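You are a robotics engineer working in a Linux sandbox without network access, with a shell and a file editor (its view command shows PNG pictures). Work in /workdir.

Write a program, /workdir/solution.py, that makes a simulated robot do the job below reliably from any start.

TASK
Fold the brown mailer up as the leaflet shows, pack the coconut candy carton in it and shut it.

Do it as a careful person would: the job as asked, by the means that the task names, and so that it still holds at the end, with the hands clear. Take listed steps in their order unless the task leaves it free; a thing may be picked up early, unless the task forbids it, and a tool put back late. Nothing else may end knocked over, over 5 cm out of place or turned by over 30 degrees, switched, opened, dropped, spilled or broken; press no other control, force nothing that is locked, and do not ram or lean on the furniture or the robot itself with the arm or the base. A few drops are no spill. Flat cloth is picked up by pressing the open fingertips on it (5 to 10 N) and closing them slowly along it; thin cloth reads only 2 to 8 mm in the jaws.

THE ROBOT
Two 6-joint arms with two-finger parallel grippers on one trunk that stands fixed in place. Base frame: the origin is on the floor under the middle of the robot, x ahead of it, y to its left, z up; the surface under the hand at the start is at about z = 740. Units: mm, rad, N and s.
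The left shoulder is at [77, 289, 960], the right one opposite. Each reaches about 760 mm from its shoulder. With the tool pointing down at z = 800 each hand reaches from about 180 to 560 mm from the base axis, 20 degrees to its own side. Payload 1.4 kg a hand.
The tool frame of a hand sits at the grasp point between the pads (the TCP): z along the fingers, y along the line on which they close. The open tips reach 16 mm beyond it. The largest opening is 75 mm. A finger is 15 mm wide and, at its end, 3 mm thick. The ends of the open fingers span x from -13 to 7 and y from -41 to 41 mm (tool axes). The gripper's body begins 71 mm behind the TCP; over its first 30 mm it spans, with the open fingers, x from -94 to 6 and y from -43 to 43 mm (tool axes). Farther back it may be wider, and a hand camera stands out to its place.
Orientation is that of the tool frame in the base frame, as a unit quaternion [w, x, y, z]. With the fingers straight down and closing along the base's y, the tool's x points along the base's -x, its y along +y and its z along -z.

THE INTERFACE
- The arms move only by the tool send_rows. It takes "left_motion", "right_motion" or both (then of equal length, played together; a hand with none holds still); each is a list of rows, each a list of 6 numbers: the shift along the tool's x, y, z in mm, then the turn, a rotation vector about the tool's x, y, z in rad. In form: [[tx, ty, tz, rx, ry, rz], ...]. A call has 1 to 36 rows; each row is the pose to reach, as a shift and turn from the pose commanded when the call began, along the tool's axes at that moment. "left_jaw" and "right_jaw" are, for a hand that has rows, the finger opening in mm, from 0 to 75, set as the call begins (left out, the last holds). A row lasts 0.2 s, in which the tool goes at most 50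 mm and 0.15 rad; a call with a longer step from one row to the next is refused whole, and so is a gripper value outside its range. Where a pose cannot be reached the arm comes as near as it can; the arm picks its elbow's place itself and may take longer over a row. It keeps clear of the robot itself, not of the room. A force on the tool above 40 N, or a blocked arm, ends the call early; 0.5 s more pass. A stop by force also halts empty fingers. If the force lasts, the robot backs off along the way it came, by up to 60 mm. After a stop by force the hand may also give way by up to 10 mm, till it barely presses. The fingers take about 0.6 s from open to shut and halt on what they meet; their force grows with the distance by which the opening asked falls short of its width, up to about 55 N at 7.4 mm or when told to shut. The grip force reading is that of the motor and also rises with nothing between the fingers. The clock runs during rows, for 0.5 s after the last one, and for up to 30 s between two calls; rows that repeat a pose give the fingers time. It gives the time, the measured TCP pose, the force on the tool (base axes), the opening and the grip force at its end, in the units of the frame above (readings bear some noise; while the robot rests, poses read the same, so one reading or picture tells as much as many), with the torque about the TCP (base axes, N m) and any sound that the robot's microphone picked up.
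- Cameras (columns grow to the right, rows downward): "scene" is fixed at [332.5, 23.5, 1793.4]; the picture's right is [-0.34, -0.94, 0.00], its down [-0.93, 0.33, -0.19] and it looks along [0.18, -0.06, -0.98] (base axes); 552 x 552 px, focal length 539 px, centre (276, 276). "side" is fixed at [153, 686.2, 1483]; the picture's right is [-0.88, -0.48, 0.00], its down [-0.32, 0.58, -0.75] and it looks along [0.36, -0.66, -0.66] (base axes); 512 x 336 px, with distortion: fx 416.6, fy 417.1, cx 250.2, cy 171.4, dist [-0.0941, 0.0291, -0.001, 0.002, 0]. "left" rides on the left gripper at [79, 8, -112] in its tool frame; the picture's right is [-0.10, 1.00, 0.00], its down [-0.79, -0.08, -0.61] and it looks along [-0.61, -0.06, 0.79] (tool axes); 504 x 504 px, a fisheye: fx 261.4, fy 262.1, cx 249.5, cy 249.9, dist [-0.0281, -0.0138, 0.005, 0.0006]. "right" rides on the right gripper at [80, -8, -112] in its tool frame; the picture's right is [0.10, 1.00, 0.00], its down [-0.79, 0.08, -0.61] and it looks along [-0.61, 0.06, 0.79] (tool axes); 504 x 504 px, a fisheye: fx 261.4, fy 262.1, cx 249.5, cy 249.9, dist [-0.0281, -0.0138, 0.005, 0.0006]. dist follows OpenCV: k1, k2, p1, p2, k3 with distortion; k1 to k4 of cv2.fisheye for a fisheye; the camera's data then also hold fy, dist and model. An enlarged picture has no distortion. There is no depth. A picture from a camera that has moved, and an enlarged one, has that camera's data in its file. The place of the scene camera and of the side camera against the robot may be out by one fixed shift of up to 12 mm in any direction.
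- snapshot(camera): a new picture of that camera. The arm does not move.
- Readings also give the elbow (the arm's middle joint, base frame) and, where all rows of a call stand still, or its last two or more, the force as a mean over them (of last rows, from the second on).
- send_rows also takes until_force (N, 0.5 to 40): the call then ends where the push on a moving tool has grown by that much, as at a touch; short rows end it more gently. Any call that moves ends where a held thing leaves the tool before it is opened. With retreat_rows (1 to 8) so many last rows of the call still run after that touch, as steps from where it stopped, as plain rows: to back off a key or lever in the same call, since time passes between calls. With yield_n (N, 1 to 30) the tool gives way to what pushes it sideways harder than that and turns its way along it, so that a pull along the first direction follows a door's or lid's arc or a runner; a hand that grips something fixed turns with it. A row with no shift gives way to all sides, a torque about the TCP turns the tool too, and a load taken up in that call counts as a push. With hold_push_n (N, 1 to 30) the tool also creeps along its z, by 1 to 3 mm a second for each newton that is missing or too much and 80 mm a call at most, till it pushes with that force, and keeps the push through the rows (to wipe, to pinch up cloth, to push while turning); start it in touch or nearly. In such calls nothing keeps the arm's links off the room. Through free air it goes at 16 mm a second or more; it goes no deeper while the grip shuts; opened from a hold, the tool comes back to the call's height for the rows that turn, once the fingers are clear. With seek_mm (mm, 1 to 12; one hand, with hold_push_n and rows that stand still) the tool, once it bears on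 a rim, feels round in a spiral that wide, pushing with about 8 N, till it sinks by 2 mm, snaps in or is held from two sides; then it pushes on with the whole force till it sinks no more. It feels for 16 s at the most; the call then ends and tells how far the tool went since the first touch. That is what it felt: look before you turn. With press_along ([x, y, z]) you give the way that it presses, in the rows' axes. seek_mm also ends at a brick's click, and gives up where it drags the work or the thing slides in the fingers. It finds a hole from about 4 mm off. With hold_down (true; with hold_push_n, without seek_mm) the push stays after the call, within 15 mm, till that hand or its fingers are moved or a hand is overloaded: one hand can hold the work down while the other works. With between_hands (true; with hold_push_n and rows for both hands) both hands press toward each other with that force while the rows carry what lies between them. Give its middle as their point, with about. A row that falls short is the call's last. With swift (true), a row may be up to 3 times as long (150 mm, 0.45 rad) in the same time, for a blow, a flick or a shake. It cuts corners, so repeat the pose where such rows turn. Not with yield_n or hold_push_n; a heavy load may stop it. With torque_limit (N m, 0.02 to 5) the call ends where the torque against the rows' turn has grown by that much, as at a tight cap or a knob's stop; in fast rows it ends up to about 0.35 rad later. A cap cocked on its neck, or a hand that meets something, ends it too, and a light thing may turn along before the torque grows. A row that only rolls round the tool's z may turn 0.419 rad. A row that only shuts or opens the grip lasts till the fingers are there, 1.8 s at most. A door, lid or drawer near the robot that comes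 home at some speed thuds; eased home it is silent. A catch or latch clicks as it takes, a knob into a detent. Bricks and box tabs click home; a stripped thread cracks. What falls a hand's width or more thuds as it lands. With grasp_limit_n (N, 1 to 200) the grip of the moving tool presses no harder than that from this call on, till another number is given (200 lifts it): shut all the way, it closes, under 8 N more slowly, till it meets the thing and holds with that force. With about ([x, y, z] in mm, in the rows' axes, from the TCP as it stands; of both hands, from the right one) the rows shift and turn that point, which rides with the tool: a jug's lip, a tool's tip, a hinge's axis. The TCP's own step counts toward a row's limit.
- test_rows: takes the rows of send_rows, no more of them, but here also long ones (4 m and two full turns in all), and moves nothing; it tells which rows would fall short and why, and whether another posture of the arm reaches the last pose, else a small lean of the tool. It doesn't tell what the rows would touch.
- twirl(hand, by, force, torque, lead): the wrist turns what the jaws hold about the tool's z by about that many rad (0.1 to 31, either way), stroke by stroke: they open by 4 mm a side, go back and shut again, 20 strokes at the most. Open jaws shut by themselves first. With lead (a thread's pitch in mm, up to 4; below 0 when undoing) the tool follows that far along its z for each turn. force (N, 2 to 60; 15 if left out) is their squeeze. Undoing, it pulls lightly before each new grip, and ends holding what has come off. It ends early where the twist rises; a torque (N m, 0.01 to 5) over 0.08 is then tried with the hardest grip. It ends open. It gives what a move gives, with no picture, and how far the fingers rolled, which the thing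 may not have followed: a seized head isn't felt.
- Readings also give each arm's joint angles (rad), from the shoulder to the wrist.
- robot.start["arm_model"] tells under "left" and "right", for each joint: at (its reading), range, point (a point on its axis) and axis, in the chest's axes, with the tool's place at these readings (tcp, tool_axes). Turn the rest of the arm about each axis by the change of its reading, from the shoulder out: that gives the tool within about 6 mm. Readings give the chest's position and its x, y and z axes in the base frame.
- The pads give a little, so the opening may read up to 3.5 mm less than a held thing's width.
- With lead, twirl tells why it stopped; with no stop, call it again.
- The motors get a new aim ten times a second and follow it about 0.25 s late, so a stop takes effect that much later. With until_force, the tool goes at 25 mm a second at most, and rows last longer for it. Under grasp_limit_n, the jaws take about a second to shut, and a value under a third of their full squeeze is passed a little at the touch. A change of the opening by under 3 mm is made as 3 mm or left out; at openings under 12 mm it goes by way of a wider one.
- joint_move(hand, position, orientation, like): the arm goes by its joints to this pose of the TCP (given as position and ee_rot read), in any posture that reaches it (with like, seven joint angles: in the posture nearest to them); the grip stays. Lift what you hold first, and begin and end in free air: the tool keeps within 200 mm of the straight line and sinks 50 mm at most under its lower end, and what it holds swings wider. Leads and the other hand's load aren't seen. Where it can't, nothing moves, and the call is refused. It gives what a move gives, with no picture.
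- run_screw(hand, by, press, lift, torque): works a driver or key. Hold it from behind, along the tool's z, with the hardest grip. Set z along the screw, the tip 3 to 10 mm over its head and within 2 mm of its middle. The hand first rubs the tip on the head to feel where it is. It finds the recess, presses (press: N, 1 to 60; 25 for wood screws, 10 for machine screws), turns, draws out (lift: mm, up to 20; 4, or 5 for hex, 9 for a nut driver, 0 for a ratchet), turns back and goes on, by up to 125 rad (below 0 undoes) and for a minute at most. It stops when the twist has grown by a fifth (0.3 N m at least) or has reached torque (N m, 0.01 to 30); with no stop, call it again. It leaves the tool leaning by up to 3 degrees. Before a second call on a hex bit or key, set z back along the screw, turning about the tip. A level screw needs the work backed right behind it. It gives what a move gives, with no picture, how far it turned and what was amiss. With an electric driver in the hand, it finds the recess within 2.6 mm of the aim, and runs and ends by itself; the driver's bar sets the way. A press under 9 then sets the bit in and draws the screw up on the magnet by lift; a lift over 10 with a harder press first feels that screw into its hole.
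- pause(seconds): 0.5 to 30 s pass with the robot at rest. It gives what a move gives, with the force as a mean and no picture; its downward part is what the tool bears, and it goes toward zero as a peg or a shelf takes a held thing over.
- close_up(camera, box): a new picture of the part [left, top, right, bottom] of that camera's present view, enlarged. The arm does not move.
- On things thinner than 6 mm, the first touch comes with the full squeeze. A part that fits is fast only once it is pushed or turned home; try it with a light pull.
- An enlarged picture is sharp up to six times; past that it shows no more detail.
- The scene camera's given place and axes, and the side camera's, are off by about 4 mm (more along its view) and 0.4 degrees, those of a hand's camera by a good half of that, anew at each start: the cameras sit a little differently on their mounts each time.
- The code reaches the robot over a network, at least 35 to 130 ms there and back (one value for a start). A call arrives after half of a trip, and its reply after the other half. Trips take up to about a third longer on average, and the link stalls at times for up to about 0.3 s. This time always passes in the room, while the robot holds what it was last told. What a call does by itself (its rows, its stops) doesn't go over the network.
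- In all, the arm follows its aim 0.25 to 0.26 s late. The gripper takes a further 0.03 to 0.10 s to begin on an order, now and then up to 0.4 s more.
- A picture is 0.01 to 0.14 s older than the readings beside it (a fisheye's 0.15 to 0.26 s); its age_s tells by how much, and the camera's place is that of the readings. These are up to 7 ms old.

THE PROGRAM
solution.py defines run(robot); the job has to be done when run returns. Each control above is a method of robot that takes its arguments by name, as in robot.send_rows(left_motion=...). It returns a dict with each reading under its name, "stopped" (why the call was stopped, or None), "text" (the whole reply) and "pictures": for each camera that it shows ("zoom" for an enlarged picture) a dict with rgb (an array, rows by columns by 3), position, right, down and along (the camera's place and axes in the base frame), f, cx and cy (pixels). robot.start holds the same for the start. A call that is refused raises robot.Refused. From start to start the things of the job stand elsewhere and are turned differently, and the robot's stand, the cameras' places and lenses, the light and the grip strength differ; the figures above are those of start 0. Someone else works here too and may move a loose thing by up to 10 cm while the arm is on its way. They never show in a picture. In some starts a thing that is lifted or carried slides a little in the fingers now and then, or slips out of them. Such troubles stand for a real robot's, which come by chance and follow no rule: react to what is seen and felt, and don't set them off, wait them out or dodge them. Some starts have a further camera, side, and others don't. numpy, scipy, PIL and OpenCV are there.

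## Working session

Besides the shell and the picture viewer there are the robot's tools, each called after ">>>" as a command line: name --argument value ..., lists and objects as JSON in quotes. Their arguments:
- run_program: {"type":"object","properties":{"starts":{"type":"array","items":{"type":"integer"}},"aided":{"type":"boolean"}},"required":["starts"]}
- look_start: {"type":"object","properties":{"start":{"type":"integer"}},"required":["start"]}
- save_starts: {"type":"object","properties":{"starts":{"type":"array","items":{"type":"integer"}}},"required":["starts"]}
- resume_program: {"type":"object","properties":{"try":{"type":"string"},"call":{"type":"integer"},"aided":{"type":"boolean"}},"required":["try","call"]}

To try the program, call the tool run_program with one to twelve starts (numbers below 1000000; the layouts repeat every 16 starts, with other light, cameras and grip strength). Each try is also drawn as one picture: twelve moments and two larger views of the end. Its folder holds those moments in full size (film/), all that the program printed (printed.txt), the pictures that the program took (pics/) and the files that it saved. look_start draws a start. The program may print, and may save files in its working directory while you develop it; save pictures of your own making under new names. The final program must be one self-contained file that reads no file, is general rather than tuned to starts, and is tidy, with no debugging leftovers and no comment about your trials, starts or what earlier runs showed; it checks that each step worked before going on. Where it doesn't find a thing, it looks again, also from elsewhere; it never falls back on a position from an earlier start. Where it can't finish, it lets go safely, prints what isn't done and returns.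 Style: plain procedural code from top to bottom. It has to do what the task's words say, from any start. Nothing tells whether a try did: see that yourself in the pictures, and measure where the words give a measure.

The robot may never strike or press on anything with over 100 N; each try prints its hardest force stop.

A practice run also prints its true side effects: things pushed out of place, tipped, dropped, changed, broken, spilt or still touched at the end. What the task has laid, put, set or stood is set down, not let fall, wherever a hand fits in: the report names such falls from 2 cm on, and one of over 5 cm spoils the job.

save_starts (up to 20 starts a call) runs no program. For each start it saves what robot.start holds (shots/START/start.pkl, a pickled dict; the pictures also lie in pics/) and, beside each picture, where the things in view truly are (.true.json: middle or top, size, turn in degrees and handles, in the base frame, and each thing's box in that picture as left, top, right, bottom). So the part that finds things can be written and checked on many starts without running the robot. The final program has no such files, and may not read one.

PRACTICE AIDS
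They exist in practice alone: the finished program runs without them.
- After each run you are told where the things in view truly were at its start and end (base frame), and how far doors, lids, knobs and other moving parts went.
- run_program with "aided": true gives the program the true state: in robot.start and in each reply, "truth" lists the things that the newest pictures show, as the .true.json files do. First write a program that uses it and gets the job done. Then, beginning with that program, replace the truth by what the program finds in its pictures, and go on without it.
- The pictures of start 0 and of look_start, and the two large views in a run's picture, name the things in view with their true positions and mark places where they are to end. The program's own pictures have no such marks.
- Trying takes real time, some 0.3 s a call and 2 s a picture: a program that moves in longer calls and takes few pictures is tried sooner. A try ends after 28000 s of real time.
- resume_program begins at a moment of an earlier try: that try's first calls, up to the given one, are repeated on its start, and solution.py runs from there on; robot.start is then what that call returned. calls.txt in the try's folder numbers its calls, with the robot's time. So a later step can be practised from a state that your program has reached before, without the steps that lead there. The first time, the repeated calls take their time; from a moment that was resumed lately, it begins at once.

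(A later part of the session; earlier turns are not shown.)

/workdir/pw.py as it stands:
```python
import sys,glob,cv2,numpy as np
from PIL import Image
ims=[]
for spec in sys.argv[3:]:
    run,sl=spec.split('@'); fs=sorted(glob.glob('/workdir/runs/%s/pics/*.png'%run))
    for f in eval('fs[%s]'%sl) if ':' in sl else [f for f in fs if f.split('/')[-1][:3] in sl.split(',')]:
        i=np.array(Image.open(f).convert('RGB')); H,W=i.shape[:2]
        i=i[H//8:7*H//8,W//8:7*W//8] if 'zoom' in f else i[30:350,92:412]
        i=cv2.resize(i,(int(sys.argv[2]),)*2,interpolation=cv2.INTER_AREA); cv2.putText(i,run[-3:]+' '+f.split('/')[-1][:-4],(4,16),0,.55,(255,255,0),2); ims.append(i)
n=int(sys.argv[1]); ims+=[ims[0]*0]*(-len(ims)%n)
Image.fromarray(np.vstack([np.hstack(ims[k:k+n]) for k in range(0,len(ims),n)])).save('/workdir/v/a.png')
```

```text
truly, at the start (base frame, mm): brown mailer middle [420.0, 320.0, 741.0], turned -98.0 degrees; coconut candy carton middle [710.0, 30.0, 756.0], turned -115.0 degrees; brown mailer inside top [424.0, 320.0, 743.0], turned -98.0 degrees; brown mailer front wall middle [334.0, 332.0, 741.0], turned to 0.0 degrees (shut 90.0, open 0.0); brown mailer right front ear middle [319.0, 217.0, 741.0], turned to -0.0 degrees (shut 90.0, open 0.0); brown mailer left front ear middle [350.0, 447.0, 741.0], turned to -0.0 degrees (shut 90.0, open 0.0); brown mailer right outer wall middle [404.0, 199.0, 741.0], turned to -0.0 degrees (shut 90.0, open 0.0); brown mailer left outer wall middle [437.0, 442.0, 741.0], turned to -0.0 degrees (shut 90.0, open 0.0); brown mailer right wall top middle [400.0, 167.0, 741.0], turned to 0.0 degrees (shut 90.0, open 0.0); brown mailer left wall top middle [441.0, 474.0, 741.0], turned to 0.0 degrees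 (shut 90.0, open 0.0); brown mailer back wall middle [508.0, 308.0, 741.0], turned to -0.0 degrees (shut 90.0, open 0.0); brown mailer right inner wall middle [396.0, 135.0, 741.0], turned to 0.0 degrees (shut 90.0, open 0.0); brown mailer left inner wall middle [445.0, 505.0, 741.0], turned to 0.0 degrees (shut 90.0, open 0.0); brown mailer right back ear middle [491.0, 194.0, 741.0], turned to 0.0 degrees (shut 90.0, open 0.0); brown mailer left back ear middle [522.0, 424.0, 741.0], turned to 0.0 degrees (shut 90.0, open 0.0); cross pin middle [611.0, -304.0, 754.0], turned -90.0 degrees
truly, at the end (base frame, mm): brown mailer middle [386.0, -27.0, 741.0], turned -106.0 degrees; coconut candy carton middle [387.0, -39.0, 759.0], turned -106.0 degrees; brown mailer inside top [390.0, -28.0, 743.0], turned -106.0 degrees; brown mailer right wall top middle [349.0, -152.0, 789.0], turned to 49.8 degrees (shut 90.0, open 0.0); brown mailer right lid wing middle [394.0, -115.0, 857.0], turned to 89.7 degrees (shut 90.0, open 0.0); brown mailer right inner wall middle [357.0, -125.0, 797.0], turned to 70.5 degrees (shut 90.0, open 0.0); brown mailer right outer wall middle [355.0, -135.0, 764.0], turned to 49.0 degrees (shut 90.0, open 0.0); brown mailer right back ear middle [392.0, -123.0, 769.0], turned to 87.8 degrees (shut 90.0, open 0.0); brown mailer right front ear middle [330.0, -102.0, 769.0], turned to 94.9 degrees (shut 90.0, open 0.0); brown mailer tuck flap middle [411.0, -34.0, 921.0], turned to 69.9 degrees (shut 90.0, open 0.0); cross pin middle [611.0, -304.0, 754.0], turned -90.0 degrees; brown mailer left front ear middle [381.0, 69.0, 769.0], turned to 89.5 degrees (shut 90.0, open 0.0); brown mailer lid middle [438.0, -42.0, 857.0], turned to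 2.6 degrees (shut 90.0, open 0.0); brown mailer left wall top middle [412.0, 60.0, 799.0], turned to 93.9 degrees (shut 90.0, open 0.0); cross pin middle [611.0, -268.0, 754.0], turned -90.0 degrees; brown mailer left lid wing middle [440.0, 42.0, 857.0], turned to 91.8 degrees (shut 90.0, open 0.0)
truly, parts that move: brown mailer front wall turns from 90 (shut) to 0 (open) degrees: 0 at the start, 0 to 145.6 on the way, 90.7 at the end; brown mailer right front ear turns from 90 (shut) to 0 (open) degrees: -0 at the start, -25.7 to 160 on the way, 94.9 at the end; brown mailer left front ear turns from 90 (shut) to 0 (open) degrees: -0 at the start, -25.7 to 156.1 on the way, 89.5 at the end; brown mailer right outer wall turns from 90 (shut) to 0 (open) degrees: -0 at the start, -0 to 90.6 on the way, 49 at the end; brown mailer left outer wall turns from 90 (shut) to 0 (open) degrees: -0 at the start, -0 to 90.5 on the way, 89.6 at the end; brown mailer right wall top turns from 90 (shut) to 0 (open) degrees: 0 at the start, 0 to 99.1 on the way, 49.8 at the end; brown mailer left wall top turns from 90 (shut) to 0 (open) degrees: 0 at the start, 0 to 99 on the way, 93.9 at the end; brown mailer back wall turns from 90 (shut) to 0 (open) degrees: -0 at the start, -0.3 to 144.8 on the way, 91.3 at the end
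setback: the carton would not lie in the middle of the mailer
setback: the left wing would not stay folded
setback: the lid is caught on its way down
setback: the lid is caught on its way down
setback: the mailer was not seen
setback: the mailer was not seen
stopped: the mailer was not seen
not done: shut the lid

start 367: the program ran to its end; ended at 1026 s after 688 calls; force stops 0; side effects: none; picture: runs/077_start367/film.png
truly, at the start (base frame, mm): brown mailer middle [438.0, 109.0, 741.0], turned -49.0 degrees; coconut candy carton middle [363.0, -82.0, 756.0], turned -100.0 degrees; brown mailer inside top [441.0, 111.0, 743.0], turned -49.0 degrees; brown mailer left inner wall middle [316.0, 250.0, 741.0], turned to 0.0 degrees (shut 90.0, open 0.0); brown mailer left wall top middle [337.0, 226.0, 741.0], turned to 0.0 degrees (shut 90.0, open 0.0); brown mailer left outer wall middle [358.0, 202.0, 741.0], turned to -0.0 degrees (shut 90.0, open 0.0); brown mailer right front ear middle [448.0, -36.0, 741.0], turned to -0.0 degrees (shut 90.0, open 0.0); brown mailer left front ear middle [297.0, 140.0, 741.0], turned to -0.0 degrees (shut 90.0, open 0.0); brown mailer left back ear middle [428.0, 253.0, 741.0], turned to 0.0 degrees (shut 90.0, open 0.0); brown mailer front wall middle [371.0, 52.0, 741.0], turned to 0.0 degrees (shut 90.0, open 0.0); cross pin middle [511.0, -246.0, 754.0], turned -90.0 degrees; brown mailer left lid wing middle [504.0, 302.0, 741.0], turned to 0.0 degrees (shut 90.0, open 0.0); brown mailer back wall middle [505.0, 166.0, 741.0], turned to -0.0 degrees (shut 90.0, open 0.0); brown mailer right outer wall middle [518.0, 16.0, 741.0], turned to -0.0 degrees (shut 90.0, open 0.0); cross pin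 middle [511.0, -282.0, 754.0], turned -90.0 degrees; brown mailer right wall top middle [539.0, -9.0, 741.0], turned to 0.0 degrees (shut 90.0, open 0.0)
truly, at the end (base frame, mm): brown mailer middle [450.0, -31.0, 741.0], turned -87.0 degrees; coconut candy carton middle [444.0, -35.0, 759.0], turned -89.0 degrees; brown mailer inside top [454.0, -31.0, 743.0], turned -87.0 degrees; cross pin middle [511.0, -354.0, 754.0], turned -90.0 degrees; cross pin middle [511.0, -318.0, 754.0], turned -90.0 degrees; cross pin middle [511.0, -282.0, 754.0], turned -90.0 degrees; pin rest middle [510.0, -300.0, 749.0], turned -90.0 degrees; cross pin middle [511.0, -246.0, 754.0], turned -90.0 degrees; brown mailer right wall top middle [454.0, -121.0, 800.0], turned to 88.4 degrees (shut 90.0, open 0.0); brown mailer right front ear middle [421.0, -123.0, 769.0], turned to 89.5 degrees (shut 90.0, open 0.0); press spindle middle [615.0, -345.0, 788.0], turned 0.0 degrees; brown mailer right outer wall middle [454.0, -125.0, 771.0], turned to 89.5 degrees (shut 90.0, open 0.0); brown mailer right inner wall middle [454.0, -117.0, 771.0], turned to 90.9 degrees (shut 90.0, open 0.0); brown mailer right lid wing middle [454.0, -110.0, 776.0], turned to 98.9 degrees (shut 90.0, open 0.0); cross beam middle [615.0, -430.0, 756.0], turned 0.0 degrees; brown mailer right back ear middle [486.0, -120.0, 769.0], turned to 89.5 degrees (shut 90.0, open 0.0)
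truly, parts that move: brown mailer left inner wall turns from 90 (shut) to 0 (open) degrees: 0 at the start, 0 to 100.9 on the way, 85.8 at the end; brown mailer left wall top turns from 90 (shut) to 0 (open) degrees: 0 at the start, 0 to 98.2 on the way, 93.5 at the end; brown mailer left outer wall turns from 90 (shut) to 0 (open) degrees: -0 at the start, -0 to 90.4 on the way, 89.5 at the end; brown mailer right front ear turns from 90 (shut) to 0 (open) degrees: -0 at the start, -17.6 to 155.3 on the way, 89.5 at the end; brown mailer left front ear turns from 90 (shut) to 0 (open) degrees: -0 at the start, -17.6 to 160.5 on the way, 89.5 at the end; brown mailer left back ear turns from 90 (shut) to 0 (open) degrees: 0 at the start, -20.6 to 148.7 on the way, 89.5 at the end; brown mailer front wall turns from 90 (shut) to 0 (open) degrees: 0 at the start, 0 to 142.7 on the way, 89.3 at the end; brown mailer left lid wing turns from 90 (shut) to 0 (open) degrees: 0 at the start, -0.2 to 172 on the way, 99.1 at the end
done: the mailer is folded, packed and shut
```

```bash
cd /workdir; cat src/40_calib.py src/50_carton.py; ls runs/077_start358/pics/*.png | tail -22 | xargs -n1 basename | tr '\n' ' '; tail -62 runs/077_start358/calls.txt | awk '{printf "%s:%s:%s ",$1,$2,substr($4,1,2)}'; python pw.py 5 300 077_start358@-15:
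```

```text
# ---------------------------------------------------------------- calibration of the arms

ERRORS = np.r_[np.full(6, np.radians(2.0)), np.radians([0.1, 0.15, 0.3]), 3, 3, 3, np.radians([0.7, 0.7, 0.3]),
               3, 2, 3, np.radians([0.5, 0.5, 1.0]), 2, 2, 2, np.radians([0.25, 0.25, 0.25])]
PLAY = np.radians(0.14)


def with_errors(arm, x):
    """The arm as it would be with these errors of its joints, its foot, its hand and its camera's mount."""
    e, foot = x * ERRORS, frame(arm["point"][0])
    return dict(arm, offset=e[:6], sag=e[6:9], foot=foot @ frame(e[9:12], turn(e[12:15])) @ inverse(foot),
                tip=arm["tip"] @ frame(e[15:18], turn(e[18:21])), camera=arm["camera"] @ frame(e[21:24], turn(e[24:27])))


def fit_arms():
    """Fit both arms' errors, and each place where the blank has lain, to the hand cameras' views of it."""
    plain = {h: make_arm(S["robot"].start, h) for h in HANDS}
    n = len(ERRORS)

    def blank_at(x, k):
        own = x[2 * n + 1 + 3 * k:]
        return S["blanks"][k] @ flat_pose(15 * own[0], 15 * own[1], 4 * own[2], 2 * x[2 * n])

    def misses_of(hand, x):
        arm, out = with_errors(plain[hand], x[:n] if hand == "left" else x[n:2 * n]), []
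        blanks = [inverse(blank_at(x, k)) for k in range(len(S["blanks"]))]
        for k, q, T, weight in S["views"][hand]:
            C = blanks[k] @ tip_pose(arm, q) @ arm["camera"]
            out.append(weight @ np.r_[C[:3, 3] - T[:3, 3], 200 * unturn(C[:3, :3] @ T[:3, :3].T)])
        picture, pixels = S["tips"][hand]
        out.append((project(picture, arm["camera"], FINGERTIPS) - pixels).ravel() / 0.5)
        return np.concatenate(out)

    fit = least_squares(lambda x: np.concatenate([misses_of(h, x) for h in HANDS] + [x]),
                        np.zeros(2 * n + 1 + 3 * len(S["blanks"])), loss="soft_l1", f_scale=2.5, max_nfev=15)
    for i, hand in enumerate(HANDS):
        S["arm"][hand] = with_errors(plain[hand], fit.x[i * n:(i + 1) * n])
    S["box"] = blank_at(fit.x, len(S["blanks"]) - 1)
    S["table"] = S["box"][2, 3]
    note("calibrated %.2f" % np.sqrt(np.mean(fit.fun ** 2)), [len(v) for v in S["views"].values()], S["box"][:3, 3], round(yaw_of(S["box"]), 1), fit.x[:2 * n])
    return np.median(np.abs(fit.fun)) < 1.5


def viewpoints(hand, count):
    """A tour of postures, as varied as those of the work, from which the hand's camera sees much of the blank."""
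    chance, found, picture = np.random.default_rng(len(S["blanks"])), [], S["robot"].start["pictures"][hand]
    outline = carry(S["box"], np.insert(along_edges(OUTLINE, 20)[0], 2, BOARD, 1))
    for _ in range(3000):
        p = chance.uniform((290, -90, 80), (min(S["edge"] + 290, 530), 270, 160)) * (1, SIDE[hand], 1) + S["table"] * UP
        toward = toward_shoulder(hand, p)
        T = frame(p, attitude(toward + chance.uniform(-75, 75), chance.uniform(0, 60), toward + chance.uniform(-105, 105)))
        view = {"pose": T @ S["arm"][hand]["camera"], "balls": hand_balls(T, 75)}
        seen = (np.abs(project(picture, view["pose"], outline) - 250) < 240).all(1) & ~behind_arms(view, outline)
        q = posture(hand, T) if seen.mean() > 0.45 and clearance(T) > 58 else None
        found += [] if q is None else [q]
        if len(found) == 4 * count:
            break
    chosen, tour = [S["aim"][hand]], [S["aim"][hand]]
    for _ in range(min(count, len(found))):
        chosen.append(max(found, key=lambda q: min(np.linalg.norm(q - c) for c in chosen)))
    while len(tour) < len(chosen):
        tour.append(min((q for q in chosen if not any(q is t for t in tour)), key=lambda q: np.abs(q - tour[-1]).max()))
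    return tour[1:]


def view_blank(hand, count):
    """Look at the flat blank from that many postures, and keep where the camera was in each."""
    pictures, views = [], []
    for q in viewpoints(hand, count):
        swing(**{hand: q})
        pictures.append(look(hand))
        fitted = fit_camera(pictures[-1], inverse(S["box"]) @ pictures[-1]["pose"], (30, 20, 12, 6, 3, 3))
        if fitted:
            views.append((len(S["blanks"]), angles(hand) - PLAY * S["lead"][hand], *fitted))
    step_aside(hand)
    if views:
        S["tips"][hand] = pictures[0], find_fingertips(pictures, S["arm"][hand]["camera"])
    return views


def survey():
    """Find the flat blank; gives the scene camera's enlarged picture of it, and that camera's pose against the blank."""
    for picture in overviews():
        S.setdefault("edge", find_table_edge(picture))
        blank = find_blank(picture)
        close = None if blank is None else look_closer(carry(blank, BLANK_MIDDLE), 270)
        fitted = close and fit_camera(close, inverse(blank) @ close["pose"], (20, 12, 6, 3, 3), 0.05)
        if fitted:
            S["box"] = blank
            return close, fitted[0]
    raise Failed("the flat mailer was not found")


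def calibrate(count):
    """Learn the errors of the arms and of the scene camera from the flat blank, which has to lie still meanwhile."""
    after = survey()[1]
    for _ in range(3):
        before, blank = after, S["box"]
        views = {h: view_blank(h, count) for h in HANDS}
        picture, after = survey()
        corners = np.insert(OUTLINE, 2, 0, 1)
        moved = np.abs(project(picture, after, corners) - project(picture, before, corners)).max()
        note("moved %.1f" % moved)
        if moved > 4 or min(len(v) for v in views.values()) < count / 2:
            continue
        S["blanks"].append(blank)
        for hand in HANDS:
            S["views"][hand] += views[hand]
        if fit_arms():
            S["scene"] = S["box"] @ after @ inverse(camera_pose(picture))
            return
    raise Failed("the arms could not be calibrated")


# ---------------------------------------------------------------- the carton

CARTON_WEIGHT = 1.5 * UP


def search_carton():
    for picture in overviews():
        carton = find_carton(picture, (480, -130), 480)
        if carton is not None:
            return carton
    raise Failed("the carton was not found")


def grasp_of(carton, leans):
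    """A grip across the carton that the right hand can reach: its pose against the carton, and that of the first touch."""
    for skew in (0, 12, -12):
        for lean in leans:
            for end in sorted((0, 180), key=lambda e: abs(wrap(yaw_of(carton) + e + 160))):
                held, first = (flat_pose(0, 0, end, 15) @ frame(R=attitude(a, lean, a)) for a in (0, skew))
                if all(posture("right", raised(carton @ first, z)) is not None for z in (0, 90)):
                    return held, first
    return None


def drag_carton(carton):
    """Draw a carton that lies too far off toward the right shoulder, with the fingertips pressed on its top."""
    way = heading(toward_shoulder("right", carton[:3, 3]))
    p = carry(carton, (25 * np.sign(way @ carton[:3, 0]), 0, CARTON[2]))
    for elbow, hand, lean in [(e, h, a) for e in (55, 45, 35) for h in HANDS[::-1] for a in (35, 45, 55, 62)]:
        if all(posture(hand, easy_pose(hand, p + z * UP, lean, 90), elbow) is not None for z in (0, 35)):
            swing(75, **{hand: posture(hand, easy_pose(hand, p + 60 * way + 110 * UP, lean, 90), 20)})
            seen = find_carton(look(hand), carton[:2, 3], 190)
            note("drag", elbow, hand, lean, carton[:3, 3], None if seen is None else seen[:3, 3])
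            if seen is not None and apart(seen, carton)[0] < 20:
                p += seen[:3, 3] - carton[:3, 3]
                T, end = easy_pose(hand, p, lean, 90), easy_pose(hand, p + 100 * way, lean, 90)
                glide(hand, raised(T, 35), jaw=0)
                press_on(hand, T, 6.5)
                note("pressed", tip(hand)[:3, 3] - p, S["reply"][hand + "_wrist_force"])
                glide(hand, (T, 3 * way - 6.5 * UP), (end, 3 * way - 6.5 * UP), end, raised(end, 130), mm=8)
            return
    raise Failed("the carton lies out of reach")


def holds_carton():
    return CARTON[1] - 6 < S["reply"]["right_finger_gap"] < CARTON[1] + 7


def grip_carton(T):
    """Come down round the carton and grip it gently; tells whether it is in the fingers."""
    glide("right", raised(T, 35))
    settle("right", 1.5)
    glide("right", T, mm=12)
    settle("right", 2)
    glide("right", *[T] * 6, jaw=0, grasp_limit_n=10)
    note("gripped %.1f" % S["reply"]["right_finger_gap"], "right")
    return holds_carton()


def release_carton(jaw=75):
    T = aim("right")
    glide("right", T, T, T, jaw=jaw, grasp_limit_n=200)
    glide("right", raised(T, 90), mm=20)
    S["way back"] = []


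def pick_carton(leans):
    """Grip the carton, looking for it anew unless it is where it was last seen. Gives the fingertips' pose against it."""
    for _ in range(10):
        carton = search_carton() if S["carton"] is None else S["carton"]
        S["carton"] = None
        if in_mailer(carton):
            return None
        grasp = grasp_of(carton, leans)
        if grasp is None:
            drag_carton(carton)
            continue
        swing(75, right=posture("right", raised(carton @ grasp[1], 90)))
        settle("right", 2)
        seen = find_carton(look("right"), carton[:2, 3], 190)
        note("carton", None if seen is None else seen[:3, 3], carry(TRUE["gauge"], TRUE["carton"]["centre"]) if "carton" in TRUE else "")
        if seen is None:
            continue
        seen = seen @ flat_pose(0, 0, 180 * (seen[:3, 0] @ carton[:3, 0] < 0), 0)
        if apart(seen, carton)[0] > 15 or apart(seen, carton)[1] > 0.15:
            S["carton"] = seen
        elif grip_carton(seen @ grasp[1]):
            S["way back"] = [aim("right")]
            return grasp[0]
        else:
            release_carton()
            S["carton"] = find_carton(look("right"), carton[:2, 3], 190)
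    raise Failed("the carton could not be picked up")


def carry_carton(*poses):
    """Carry the carton through these fingertip poses."""
    glide("right", *[(T, CARTON_WEIGHT) for T in poses], mm=20, degrees=5)
    S["way back"] += poses
    if not holds_carton():
        S["way back"] = []
        raise Stopped("the carton slipped out of the fingers")


def park_carton():
    """Put the carton down at the right, out of the way of the folding."""
    spot = flat_pose(np.clip(S["edge"] + 110, 350, 445), -430, 0, S["table"])
    grasp = pick_carton((0, 15, 30, 40, 48))
    start, goal = aim("right"), spot @ frame((0, 0, 15), about("z", 180 - yaw_of(grasp)) @ grasp[:3, :3])
    via = frame((min(start[0, 3], goal[0, 3] + 60), start[1, 3], goal[2, 3]), blend(start, goal, 0.4)[:3, :3])
    carry_carton(raised(start, 18), raised(via, 18), raised(goal, 18))
    glide("right", raised(goal, -2), mm=5)
    release_carton()
    S["carton"] = spot


def in_mailer(carton):
    return "back" in S["locked"] and np.all(np.abs(carry(inverse(S["box"]), carton[:3, 3])[:2]) < (60, 45))


def packing_pose(x, y, level):
    return S["box"] @ frame((x, y, 6), about("x", 7)) @ frame((0, 0, 15), level)


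def lay_in(level):
    goal = packing_pose(0, 2, level)
    carry_carton(raised(goal, 10))
    settle("right", 2)
    glide("right", raised(goal, -2), mm=5)
    release_carton(63)


def find_packed(level):
    """The carton's pose in the mailer's frame, as the right hand's camera sees it from above, or else the scene camera."""
    T = packing_pose(0, 2, level)
    inspect("left")
    glide("right", shifted(T, "right", 40, -20, 105), shifted(T, "right", 0, -10, 90), jaw=70)
    pictures = [look("right")]
    inspect("right")
    for picture in filter(None, pictures + [look_closer(S["box"][:3, 3], 200)]):
        carton = find_carton(picture, S["box"][:2, 3], 120)
        if carton is not None and in_mailer(carton):
            return inverse(S["box"]) @ carton
    raise Stopped("the carton is not in the mailer")


def pack_carton():
    """Lay the carton in the middle of the mailer, where the lid's wings and tuck pass it."""
    hold_at(0)
    let_go()
    grasp = pick_carton((33, 20, 42))
    if grasp is not None:
        start, level = aim("right"), about("z", -yaw_of(grasp)) @ grasp[:3, :3]
        wide = shifted(packing_pose(0, 2, level), "right", 250, -30, 0)
        carry_carton(raised(start, 15), frame(start[:3, 3] + (0, 60, 15), blend(start, wide, 0.3)[:3, :3]), raised(wide, 12))
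        inspect("left")
        goal = packing_pose(0, 2, level)
        carry_carton(shifted(goal, "right", 200, -20, 72), shifted(goal, "right", 60, -15, 72), raised(goal, 68))
        settle("right", 2)
        lay_in(level)
    level = attitude(0, 33, 0)
    for _ in range(3):
        carton = find_packed(level)
        note("packed", carton[:3, 3], round(yaw_of(carton)))
        if abs(carton[0, 3]) < 13 and carton[1, 3] > -14 and abs(carton[1, 0]) < 0.2:
            return
        T = packing_pose(carton[0, 3], np.clip(carton[1, 3], -16, 8), level)
        glide("right", shifted(T, "right", 100, -30, 110), raised(T, 68), jaw=70)
        if grip_carton(T):
            lay_in(level)
        else:
            release_carton(63)
    raise Failed("the carton would not lie in the middle of the mailer")
575_zoom.png 577_scene.png 580_right.png 584_left.png 588_right.png 592_right.png 596_left.png 601_right.png 604_scene.png 607_right.png 611_left.png 615_right.png 619_right.png 623_left.png 627_right.png 631_scene.png 634_right.png 638_left.png 642_right.png 646_right.png 650_left.png 654_right.png 554:842.5:se 555:842.6:sn 556:846.8:se 557:847.9:pa 558:848.0:sn 559:850.4:se 560:854.1:se 561:855.2:pa 562:855.2:sn 563:857.0:se 564:860.5:se 565:861.5:pa 566:861.6:sn 567:863.2:se 568:867.1:se 569:868.1:pa 570:868.2:sn 571:870.4:se 572:875.3:se 573:876.4:pa 574:876.5:sn 575:879.3:se 576:883.7:se 577:884.8:pa 578:884.8:sn 579:887.4:se 580:890.0:se 581:890.0:sn 582:893.9:se 583:895.0:pa 584:895.0:sn 585:897.4:se 586:901.0:se 587:902.0:pa 588:902.1:sn 589:903.9:se 590:907.3:se 591:908.4:pa 592:908.5:sn 593:910.2:se 594:914.0:se 595:915.0:pa 596:915.1:sn 597:917.3:se 598:922.1:se 599:923.2:pa 600:923.2:sn 601:926.0:se 602:930.3:se 603:931.4:pa 604:931.5:sn 605:934.0:se 606:936.9:se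 607:938.2:se 608:939.0:se 609:940.2:se 610:941.6:se 611:942.3:se 612:943.5:se 613:944.7:se 614:945.5:jo 615:946.3:jo 
```

View /workdir/v/a.png

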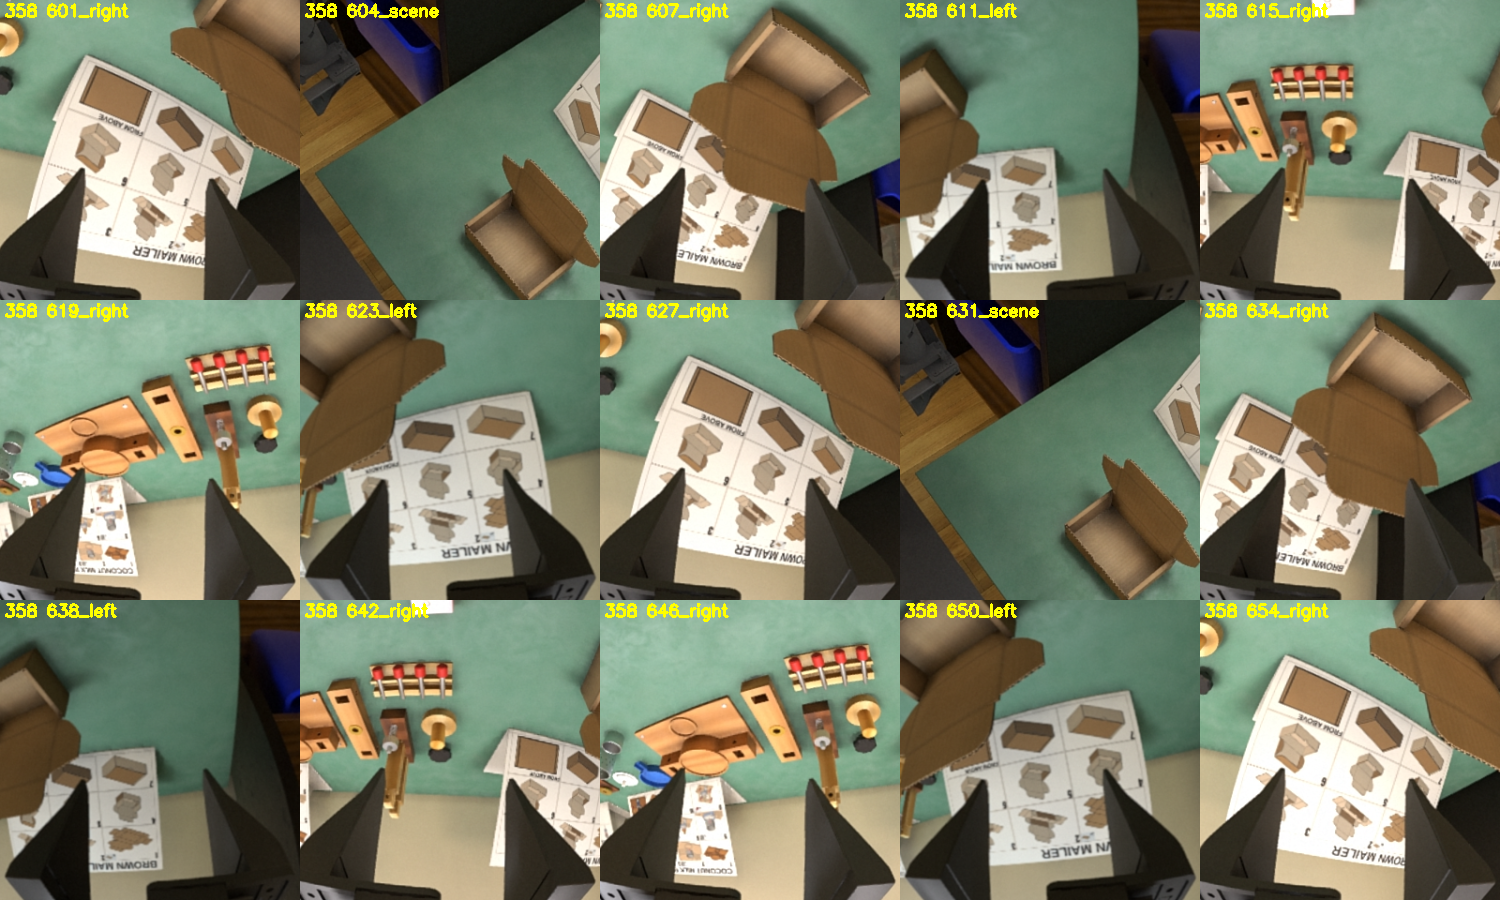

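View /workdir/runs/077_start356/film.png

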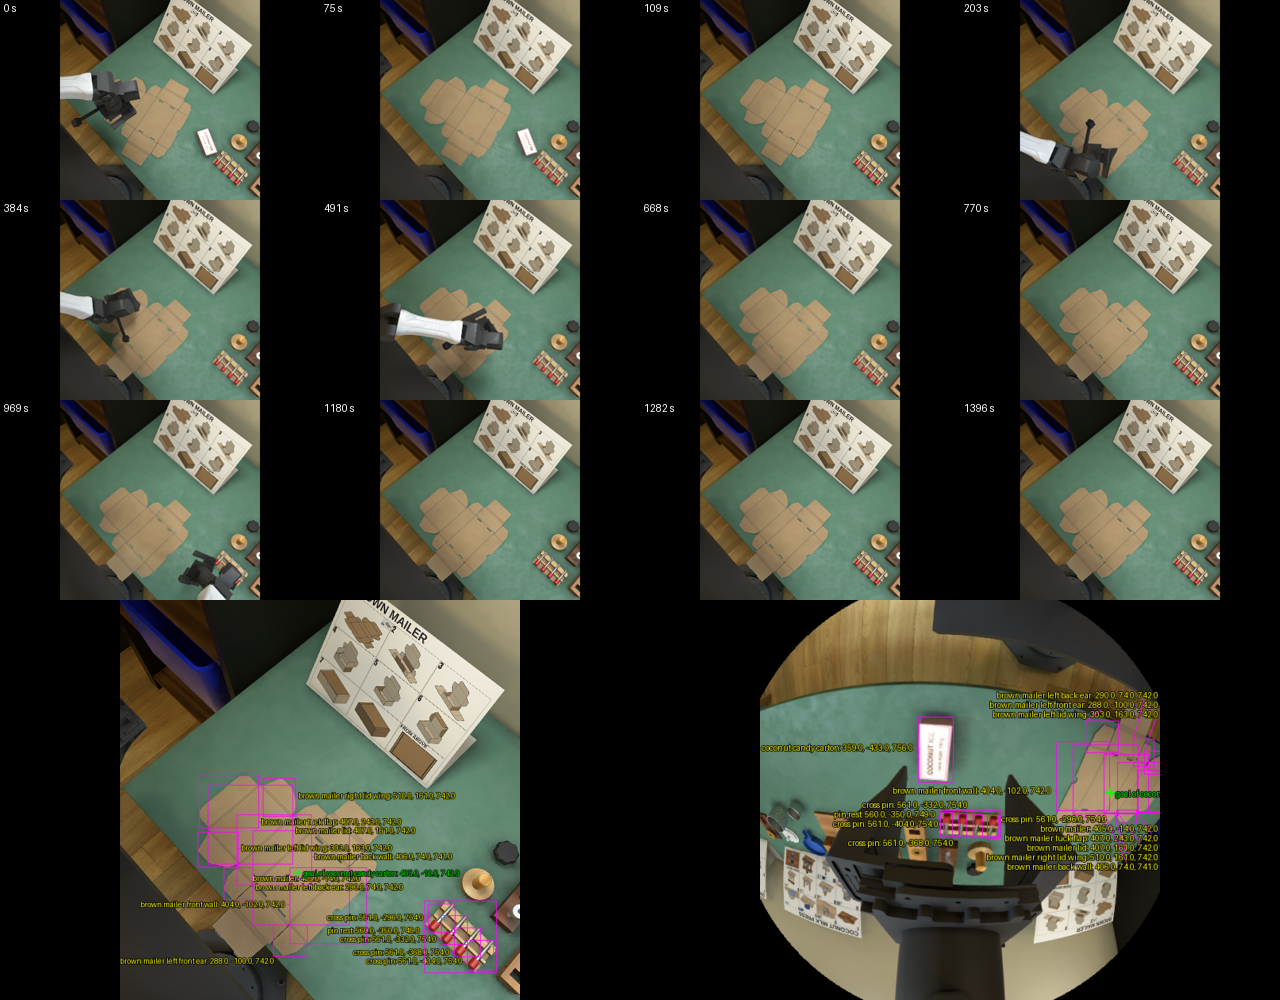

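```bash
cd /workdir; cat src/30_see.py; grep -n "def overviews" -A28 src/35_find.py src/30_see.py | head -5; cat runs/077_start356/pics/$(ls runs/077_start356/pics | grep left.json | sed -n 12p) | tr -d ' \n'; echo; ls runs/077_start356/pics/*.png | xargs -n1 basename | sed 's/.png//' | head -90 | tr '\n' ' '
```

```text
# ---------------------------------------------------------------- pictures

def camera_pose(picture):
    axes = np.array([picture["right"], picture["down"], picture["along"]]).T
    return frame(picture["position"], Rotation.from_matrix(axes).as_matrix())


def project(picture, T, points):
    """Pixels (column, row) of points, for a camera at pose T."""
    d = (points - T[:3, 3]) @ T[:3, :3]
    if picture.get("model") == "fisheye":
        r = np.hypot(d[..., 0], d[..., 1]) + 1e-9
        a, k = np.arctan2(r, d[..., 2]), picture["dist"]
        s = a * (1 + a ** 2 * (k[0] + a ** 2 * (k[1] + a ** 2 * (k[2] + a ** 2 * k[3])))) / r
        x, y = d[..., 0] * s, d[..., 1] * s
    else:
        z = np.maximum(d[..., 2], 1e-3)
        x, y = d[..., 0] / z, d[..., 1] / z
        if picture.get("model") == "radial":
            k1, k2, p1, p2, k3 = picture["dist"]
            r2 = np.minimum(x * x + y * y, 2.0)
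            s = 1 + r2 * (k1 + r2 * (k2 + r2 * k3))
            x, y = x * s + 2 * p1 * x * y + p2 * (r2 + 2 * x * x), y * s + p1 * (r2 + 2 * y * y) + 2 * p2 * x * y
    return np.stack([picture["cx"] + picture["f"] * x, picture["cy"] + picture.get("fy", picture["f"]) * y], -1) - 0.5


HAND_BALLS = np.array([(x, y, -96, 33) for x in (-70, -18) for y in (-20, 20)] + [(-44, 0, z, 40) for z in (-135, -170, -205)])
FINGER_BALLS = np.array([(0, 2, -4, 8), (-4, 3, -14, 12), (-11, 4, -27, 17), (-22, 5, -44, 24), (-35, 6, -62, 30)])
CAMERA_BALLS = np.array([(80, 0, -128, 24), (55, 0, -142, 14), (30, 0, -153, 14), (5, 0, -164, 14)])


def hand_balls(T, gap, *more):
    """Balls (x, y, z, radius) that cover a hand at T whose fingers are that far open."""
    fingers = FINGER_BALLS + (0, gap / 2, 0, 0)
    balls = np.vstack([HAND_BALLS, fingers, fingers * (1, -1, 1, 1), *more])
    return np.c_[carry(T, balls[:, :3]), balls[:, 3]]


def whole_arm(hand, q, gap=75):
    """Balls that cover an arm, with its hand and its camera."""
    joints = chain(S["arm"][hand], q)[1]
    links = [np.c_[np.linspace(joints[i], joints[i + 1], n), np.full(n, 48)] for i, n in ((1, 8), (2, 8), (3, 3))]
    return np.vstack([hand_balls(tip_pose(S["arm"][hand], q), gap, CAMERA_BALLS), *links])


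def behind_arms(picture, points):
    """Which points the robot hides from the picture's camera."""
    eye = picture["pose"][:3, 3]
    far = np.linalg.norm(points - eye, axis=-1)
    rays, hidden = (points - eye) / far[..., None], np.zeros(far.shape, bool)
    for ball in picture["balls"]:
        along = rays @ (ball[:3] - eye)
        hidden |= (along > 0) & (along < far + ball[3]) & (np.sum((ball[:3] - eye) ** 2) - along ** 2 < ball[3] ** 2)
    return hidden


def camera_of(hand):
    arm = S["arm"][hand]
    return tip_pose(arm, angles(hand) - PLAY * S["lead"][hand]) @ arm["camera"]


def placed(picture, camera):
    """The picture with its camera's true pose, and with where the arms were."""
    pose = camera_of(camera) if camera in HANDS else S["scene"] @ camera_pose(picture)
    gaps = {h: S["reply"][h + "_finger_gap"] for h in HANDS}
    balls = [hand_balls(tip(h), gaps[h]) if h == camera else whole_arm(h, angles(h), gaps[h]) for h in HANDS]
    return dict(picture, pose=pose, balls=np.vstack(balls))


def look(camera):
    if camera in HANDS:
        rest()
    return placed(S["robot"].snapshot(camera=camera)["pictures"][camera], camera)


def overviews():
    """Pictures of the whole table, one after another: the scene camera's, then the hands' cameras' from high up."""
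    step_aside(*HANDS)
    yield look("scene")
    for hand, x, y in (("right", 400, -120), ("left", 380, 250), ("right", 380, -330), ("right", 380, -480), ("left", 500, 120),
                       ("right", 520, -150)):
        swing(**{hand: posture(hand, easy_pose(hand, np.array([x, y, S["table"] + 270]), 30, 0))})
        picture = look(hand)
        step_aside(hand)
        yield picture


def look_closer(p, mm):
    """The scene camera's enlarged picture of what lies within so many mm of a point; None where that is out of its view."""
    whole = S["robot"].start["pictures"]["scene"]
    pose, size = S["scene"] @ camera_pose(whole), np.array(whole["rgb"].shape[1::-1])
    middle, half = project(whole, pose, p), mm * whole["f"] / np.linalg.norm(p - pose[:3, 3])
    low, high = np.clip(middle - half, 0, size), np.clip(middle + half, 0, size)
    if (high - low).min() < half / 2:
        return None
    return placed(S["robot"].close_up(camera="scene", box=[int(v) for v in (*low, *high)])["pictures"]["zoom"], "scene")


def sample(image, pixels):
    return ndimage.map_coordinates(image, [pixels[..., 1], pixels[..., 0]], order=1, mode="nearest")


def redness(picture):
    """Above zero on brown board, below on the green table."""
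    rgb = cv2.GaussianBlur(picture["rgb"].astype(np.float32), (0, 0), 0.6)
    return (rgb[..., 0] - rgb[..., 1]) / (rgb.sum(-1) + 30)


def find_edges(picture, red, T, points, outward, reach):
    """Search across projected edges for the step from board to table. Gives where found, the normals, and which."""
    pixels = project(picture, T, points)
    way = project(picture, T, points + np.cross([0, 0, 1], outward)) - pixels
    normal = np.stack([way[:, 1], -way[:, 0]], 1) / (np.linalg.norm(way, axis=1)[:, None] + 1e-9)
    normal *= np.sign(np.sum(normal * (project(picture, T, points + outward) - pixels), 1))[:, None]
    steps = np.arange(-reach - 3, reach + 3.01, 0.5)
    v = sample(red, pixels[:, None] + normal[:, None] * steps[None, :, None])
    drop = v[:, 2:-6] - v[:, 6:-2]
    best = np.where((v[:, :-8] > 0.02) & (v[:, 8:] < -0.03), drop, 0)
    i, k = np.arange(len(v)), best.argmax(1)
    inside = ((pixels > 3) & (pixels < np.array(red.shape[::-1]) - 4)).all(1)
    found = (best[i, k] > 0.05) & inside & (k > 0) & (k < best.shape[1] - 1)
    k = np.clip(k, 1, best.shape[1] - 2)
    a, b, c = drop[i, k - 1], drop[i, k], drop[i, k + 1]
    at = steps[4:-4][k] + 0.5 * np.clip(0.5 * (a - c) / np.minimum(a - 2 * b + c, -1e-9), -1, 1)
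    return pixels + normal * (at[:, None] - 0.33), normal, found


def nudged(T, x):
    return frame(T[:3, 3] + x[:3], turn(x[3:] / 200) @ T[:3, :3])


def fit_camera(picture, T, reaches, trust=0.005):
    """The camera's pose in the frame of the flat blank, from a guess T, and how firmly the picture fixes it."""
    flat, ways = along_edges(OUTLINE, 4)
    outward = np.c_[ways[:, 1], -ways[:, 0], np.zeros(len(ways))]
    points = np.c_[flat, np.full(len(flat), BOARD / 2)] + 0.45 * outward
    red, x = redness(picture), np.zeros(6)
    for reach in reaches:
        seen, normal, found = find_edges(picture, red, nudged(T, x), points, outward, reach)

        def misses(v):
            across = np.sum((project(picture, nudged(T, v), points[found]) - seen[found]) * normal[found], 1)
            return np.r_[across, v * (0.1 if reach > 10 else trust)]

        fit = least_squares(misses, x, loss="cauchy", f_scale=max(0.5, reach / 5))
        x = fit.x
    good = int(np.sum(np.abs(fit.fun[:-6]) < 0.7))
    if good < 50 or good < 0.75 * found.sum():
        return None
    spread = 0.6 ** 2 * np.linalg.inv(fit.jac.T @ fit.jac) + np.diag([0.35, 0.35, 0.35, 0.3, 0.3, 0.3]) ** 2
    return nudged(T, x), np.linalg.cholesky(np.linalg.inv(spread)).T


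FINGERTIPS = np.array([[5.0, -39, 0], [5.0, 39, 0]])


def find_fingertips(pictures, camera):
    """The pixels of the open fingers' tips, which stand dark against whatever the hand has looked at."""
    bright = np.max([cv2.GaussianBlur(p["rgb"].max(-1).astype(np.float32), (0, 0), 0.5) for p in pictures], 0)
    out = []
    for u, v in project(pictures[0], camera, FINGERTIPS):
        du, dv = np.meshgrid(np.arange(-12, 12, 0.25), np.arange(-12, 14, 0.25))
        patch = sample(bright, np.stack([u + du, v + dv], -1))
        dark = patch < (np.percentile(patch, 3) + np.median(patch[:12])) / 2
        top = int(np.argmax(dark.sum(1) >= 6))
        out.append((u + du[top:top + 8][dark[top:top + 8]].mean(), v + dv[top, 0]))
    return np.array(out)
src/30_see.py:78:def overviews():
src/30_see.py-79-    """Pictures of the whole table, one after another: the scene camera's, then the hands' cameras' from high up."""
src/30_see.py-80-    step_aside(*HANDS)
src/30_see.py-81-    yield look("scene")
src/30_see.py-82-    for hand, x, y in (("right", 400, -120), ("left", 380, 250), ("right", 380, -330), ("right", 380, -480), ("left", 500, 120),
{"position":[341.3,27.0,870.9],"right":[-0.6952,0.5259,-0.49],"down":[-0.2534,0.4586,0.8517],"along":[0.6726,0.7164,-0.1855],"f":261.4,"cx":249.5,"cy":249.9,"fy":262.1,"dist":[-0.0281,-0.0138,0.005,0.0006],"model":"fisheye","age_s":0.201}
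000_left 000_right 000_scene 000_side 004_scene 005_zoom 009_left 013_left 016_left 020_left 024_left 028_left 033_right 037_right 040_right 044_right 048_right 052_right 056_scene 057_zoom 059_scene 064_right 083_scene 084_zoom 091_scene 092_zoom 098_scene 099_zoom 105_scene 106_zoom 108_scene 109_zoom 112_left 115_left 119_left 123_left 126_left 129_left 133_left 136_left 140_left 143_left 148_right 151_right 154_right 158_right 161_right 164_right 167_right 171_right 174_right 177_right 181_scene 182_zoom 185_left 188_left 191_left 195_left 198_left 201_left 205_left 208_left 211_left 215_left 219_right 222_right 226_right 229_right 232_right 235_right 238_right 242_right 245_right 248_right 251_scene 252_zoom 255_left 258_left 261_left 264_left 268_left 271_left 274_left 277_left 281_left 284_left 288_right 291_right 295_right 298_right 
```

```bash
cd /workdir; cat src/70_shut.py; grep -n "def overviews" -A26 src/35_find.py; ls runs/077_start358/pics/*.png | tail -34 | head -12 | xargs -n1 basename | tr '\n' ' '; awk '$1>=510 && $1<=556 {printf "%s:%s:%s ",$1,$2,substr($4,1,2)}' runs/077_start358/calls.txt
```

```text
# ---------------------------------------------------------------- the lid

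def fold_tuck():
    """Grip the tuck and bend the lid back under it; no further than needed, since its spring will keep the lid shut."""
    hold_with("left")
    z = -heading(48)

    def station(lid, tuck, out=0, force=0):
        T = panel_poses(S["box"], dict(S["folds"], lid=lid, tuck=tuck))["tuck"]
        pull = box_push(force * swung("lid", lid)[:3, 2])
        return T @ frame((50, 255, BOARD / 2) - out * z, np.array([heading(-42), UP, z]).T), pull

    lid, tuck = max(S["folds"]["lid"], -3), S["folds"]["tuck"] + 4
    glide("right", station(lid, tuck + 18, 90), station(lid, tuck + 8, 50), jaw=50)
    settle("right", 2)
    glide("right", station(lid, tuck), mm=15)
    settle("right", 1.5)
    glide("right", *[station(lid, tuck)] * 4, jaw=0)
    note("gripped %.1f" % S["reply"]["right_finger_gap"], "right")
    if S["reply"]["right_finger_gap"] < 1:
        raise Stopped("the tuck is not in the fingers")
    work("right", *[station(-43 * s ** 1.6, tuck + (119 - tuck) * s, 0, -3.5 * s) for s in np.linspace(0, 1, 18)[1:]])
    note("folded", "right")
    rest(3)
    note("held", "right")
    work("right", *[station(a, 68 - a) for a in np.linspace(-43, 0, 6)[1:]], station(8, 60, 0, 2))
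    note("back", "right")
    rest(1)
    glide("right", station(-5, 67))
    glide("right", *[station(-5, 67)] * 3, station(-5, 64, 60), jaw=30)
    inspect("right", "tuck")
    require(S["folds"]["tuck"] > 52, "the tuck would not stay folded")


def fold_wing(hand):
    """Sweep the wing round with the front finger till the rear one is behind the lid, then pinch the wing onto the lid."""
    hold_with(OTHER[hand])

    def station(lid, x, y, fx=0, fy=0, gap=66, slant=12):
        """The front finger's tip that far from the wing's crease, outward and backward."""
        R, p = sided(hand, -slant, 72, -slant), carry(swung("lid", lid), on_side(hand, 82 + x, 168, BOARD / 2 - y))
        return on_box(p + R[:, 1] * np.sign(R[1, 1]) * gap / 2, R), box_push(on_side(hand, fx, fy, 0))

    # The slanted finger first bears on the wing's edge, which folds the wing and leaves the lid where it is.
    lid, wing = S["folds"]["lid"], S["folds"][hand + " wing"]
    sweep = {0: (lid, 37, 15, 0, 0, 66, 45), 12: (3, 37, 4, -3.5, -3, 66, 45), 25: (6, 33, -7, -3.5, -3, 66, 45),
             38: (6, 28, -16, -3.5, -3, 66, 45), 50: (6, 21, -24, -3.5, -3, 66, 42), 70: (4, 12, -30, -4, -2, 66, 27),
             90: (0, 2, -31, -4.5, -0.5, 66, 12)}
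    sweep = [v for angle, v in sweep.items() if angle > min(wing, 80) - 14]
    _, x, y, _, _, _, slant = sweep[0]
    glide(hand, raised(station(lid, x + 80, y, slant=slant)[0], 30), station(lid, x + 45, y + 12, slant=slant),
          station(lid, x + 6, y + 10, slant=slant), jaw=66)
    settle(hand, 2)
    work(hand, *[station(*v) for v in sweep])
    note("half", hand)
    work(hand, station(-10, -8, -25, -4, 0.5), station(-15, -18, -21, -4, 1.5), station(-17, -28, -18, -3.5, 2))
    note("round", hand)
    glide(hand, *[station(-12, -30, -17, -3.5, 1, 32)] * 3, jaw=32)
    note("narrow", hand)
    glide(hand, *[station(-10, -31, -8, -3, 0, 9)] * 4, jaw=9)
    note("pinched %.1f %.1f" % (S["reply"][hand + "_finger_gap"], S["reply"][hand + "_grip_force"]), hand)
    if S["reply"][hand + "_grip_force"] > 6:
        S["folds"][hand + " wing"] = 97
    rest(2.5)
    T = station(-10, -31, -8, gap=9)[0]
    glide(hand, T, T, T, shifted(T, hand, 30, -15, 10), shifted(T, hand, 100, -25, 30), jaw=75)
    inspect(hand, hand + " wing")
    require(S["folds"][hand + " wing"] > 87, f"the {hand} wing would not stay folded")


def hold_side(hand):
    """Press the mailer down by its edge, with one pad on top of the side wall and the other fingertip against it."""
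    def station(x, z, inward=0, down=0):
        return on_box(on_side(hand, x, -8, z), sided(hand, 0, 66, -90)), box_push(on_side(hand, -inward, 0, -down))

    glide(hand, station(150, 85), station(108, 59), jaw=17)
    settle(hand, 1.2)
    glide(hand, station(91, 58), station(91, 53), station(91, 53, 4, 20), mm=4)
    note("holds", hand)


def at_lid(lid, along, gap, pitch, closing=0, inward=0, off=0):
    """The right hand's rear finger lies on the lid, that far along it; the front one can bear on the tuck."""
    T = swung("lid", lid)
    R = about("x", pitch) @ attitude(0, np.interp(lid, [30, 52], [42, 25]), 0)
    p = carry(T, (5, 117 + along, -off)) - R[:, 1] * np.sign(R[1, 1]) * gap / 2
    return on_box(p, R), box_push(closing * T[:3, 2] - inward * T[:3, 1])


def lower_lid():
    """Spring the lid forward with the rear finger, press the tuck in with the front one, and bring both down."""
    def check(degrees):
        if tip_on_box("left")[2] < 32:
            raise Stopped("the left hand has slipped off the side wall")
        if about_crease("lid", felt("right"))[1] < degrees - 6:
            raise Stopped("the lid is caught on its way down")

    rests = S["folds"]["lid"]
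    lid, tilt = max(31, rests + 4), np.interp(S["folds"]["tuck"], [45, 65], [54, 45])
    first = at_lid(rests, 103, 75, max(0, rests - tilt), off=np.interp(rests, [-5, 8], [14, 11]))[0]
    glide("right", shifted(first, "right", 120, -30, 60), raised(first, 55), first, jaw=75)
    settle("right", 1.5)
    work("right", at_lid(max(rests, 8), 103, 75, max(-5, rests - tilt), 1), at_lid(lid, 104, 75, lid - tilt, 1.5), mm=10)
    note("sprung", "right")
    meant = carry(inverse(S["box"]), aim("right")[:3, 3])
    if about_crease("lid", felt("right"))[0] > about_crease("lid", meant)[0] + 7:
        raise Stopped("the rear finger is not behind the lid")
    check(lid)
    glide("right", *[at_lid(lid, 104, 54, lid - tilt, 1.5)] * 2, jaw=54)
    note("touch", "right")
    work("right", at_lid(lid, 102, 51, lid - 38, 1, 3), at_lid(lid, 98, 48, lid - 29, 0.5, 4.5), mm=5)
    note("half", "right")
    glide("right", at_lid(lid, 98, 43, lid - 26, 0.5, 4.5), jaw=43)
    work("right", at_lid(lid + 1, 95, 42, lid - 18, 0.5, 5), at_lid(lid + 2, 92, 40, lid - 10, 0.5, 5), mm=5)
    note("engaged", "right")
    note("holds", "left")
    check(lid)
    glide("right", *[at_lid(lid + 3, 92, 37, lid - 9, 1, 4.5)] * 2, jaw=37)
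    for part in ([42, 50], [57, 63, 67, 71]):
        work("right", *[at_lid(a, 99 - 0.17 * a, 36, 0.72 * a, 1.5, 4.5) for a in np.maximum(part, lid + 3)], mm=15)
        note("lid %d" % part[-1], "right")
        check(part[-1])
    work("right", at_lid(72, 87, 36, 38, 4, 2), at_lid(73, 87, 36, 24, 5), at_lid(74, 87, 36, 10, 5))
    note("rolled", "right")
    note("holds", "left")


def shut_lid():
    """The left hand holds the mailer by a side wall while the right one lowers the lid; then the lid is pressed home."""
    if S["folds"]["lid"] < 66:
        if S["folds"]["lid"] < 10:
            hold_at(-35)
        let_go()
        inspect("left", "tuck")
        hold_side("left")
        inspect("right")
        checkpoint("held")
        lower_lid()
        T = aim("left")
        glide("left", T, shifted(T, "left", 25, 0, 10), shifted(T, "left", 90, 0, 60), jaw=24)
    else:
        glide("right", at_lid(62, 78, 56, 8, off=40), jaw=56)
    glide("right", *[at_lid(lid, 78, 56, 6, force) for lid, force in ((78, 6), (90, 7), (90, 14))], jaw=56, mm=8)
    note("pressed", "right")
    rest(6)
    T = aim("right")
    glide("right", T, raised(T, 70))
    seen = []
    for hand in HANDS[::-1]:
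        S["folds"].update(lid=88, tuck=91)
        inspect(hand, "lid", "tuck")
        seen.append(S["folds"]["lid"])
    S["folds"]["lid"] = min(seen)
    require(min(seen) > 86, "the lid would not stay shut")
520_left.png 521_zoom.png 528_left.png 529_zoom.png 533_right.png 534_zoom.png 538_right.png 551_right.png 554_right.png 570_left.png 571_zoom.png 574_right.png 510:767.5:se 511:768.3:se 512:769.4:se 513:770.8:se 514:772.2:se 515:775.6:se 516:777.2:se 517:778.0:jo 518:778.8:jo 519:779.5:jo 520:782.2:se 521:783.3:pa 522:783.4:sn 523:783.4:cl 524:786.9:se 525:787.9:pa 526:788.0:sn 527:788.1:cl 528:792.3:se 529:792.3:sn 530:797.0:se 531:798.1:pa 532:798.2:sn 533:800.6:se 534:804.9:se 535:805.9:pa 536:806.0:sn 537:807.8:se 538:811.8:se 539:812.9:pa 540:813.0:sn 541:814.5:se 542:819.0:se 543:820.0:pa 544:820.1:sn 545:822.3:se 546:827.5:se 547:828.5:pa 548:828.6:sn 549:831.4:se 550:836.0:se 551:837.0:pa 552:837.1:sn 553:839.7:se 554:842.5:se 555:842.6:sn 556:846.8:se 
```

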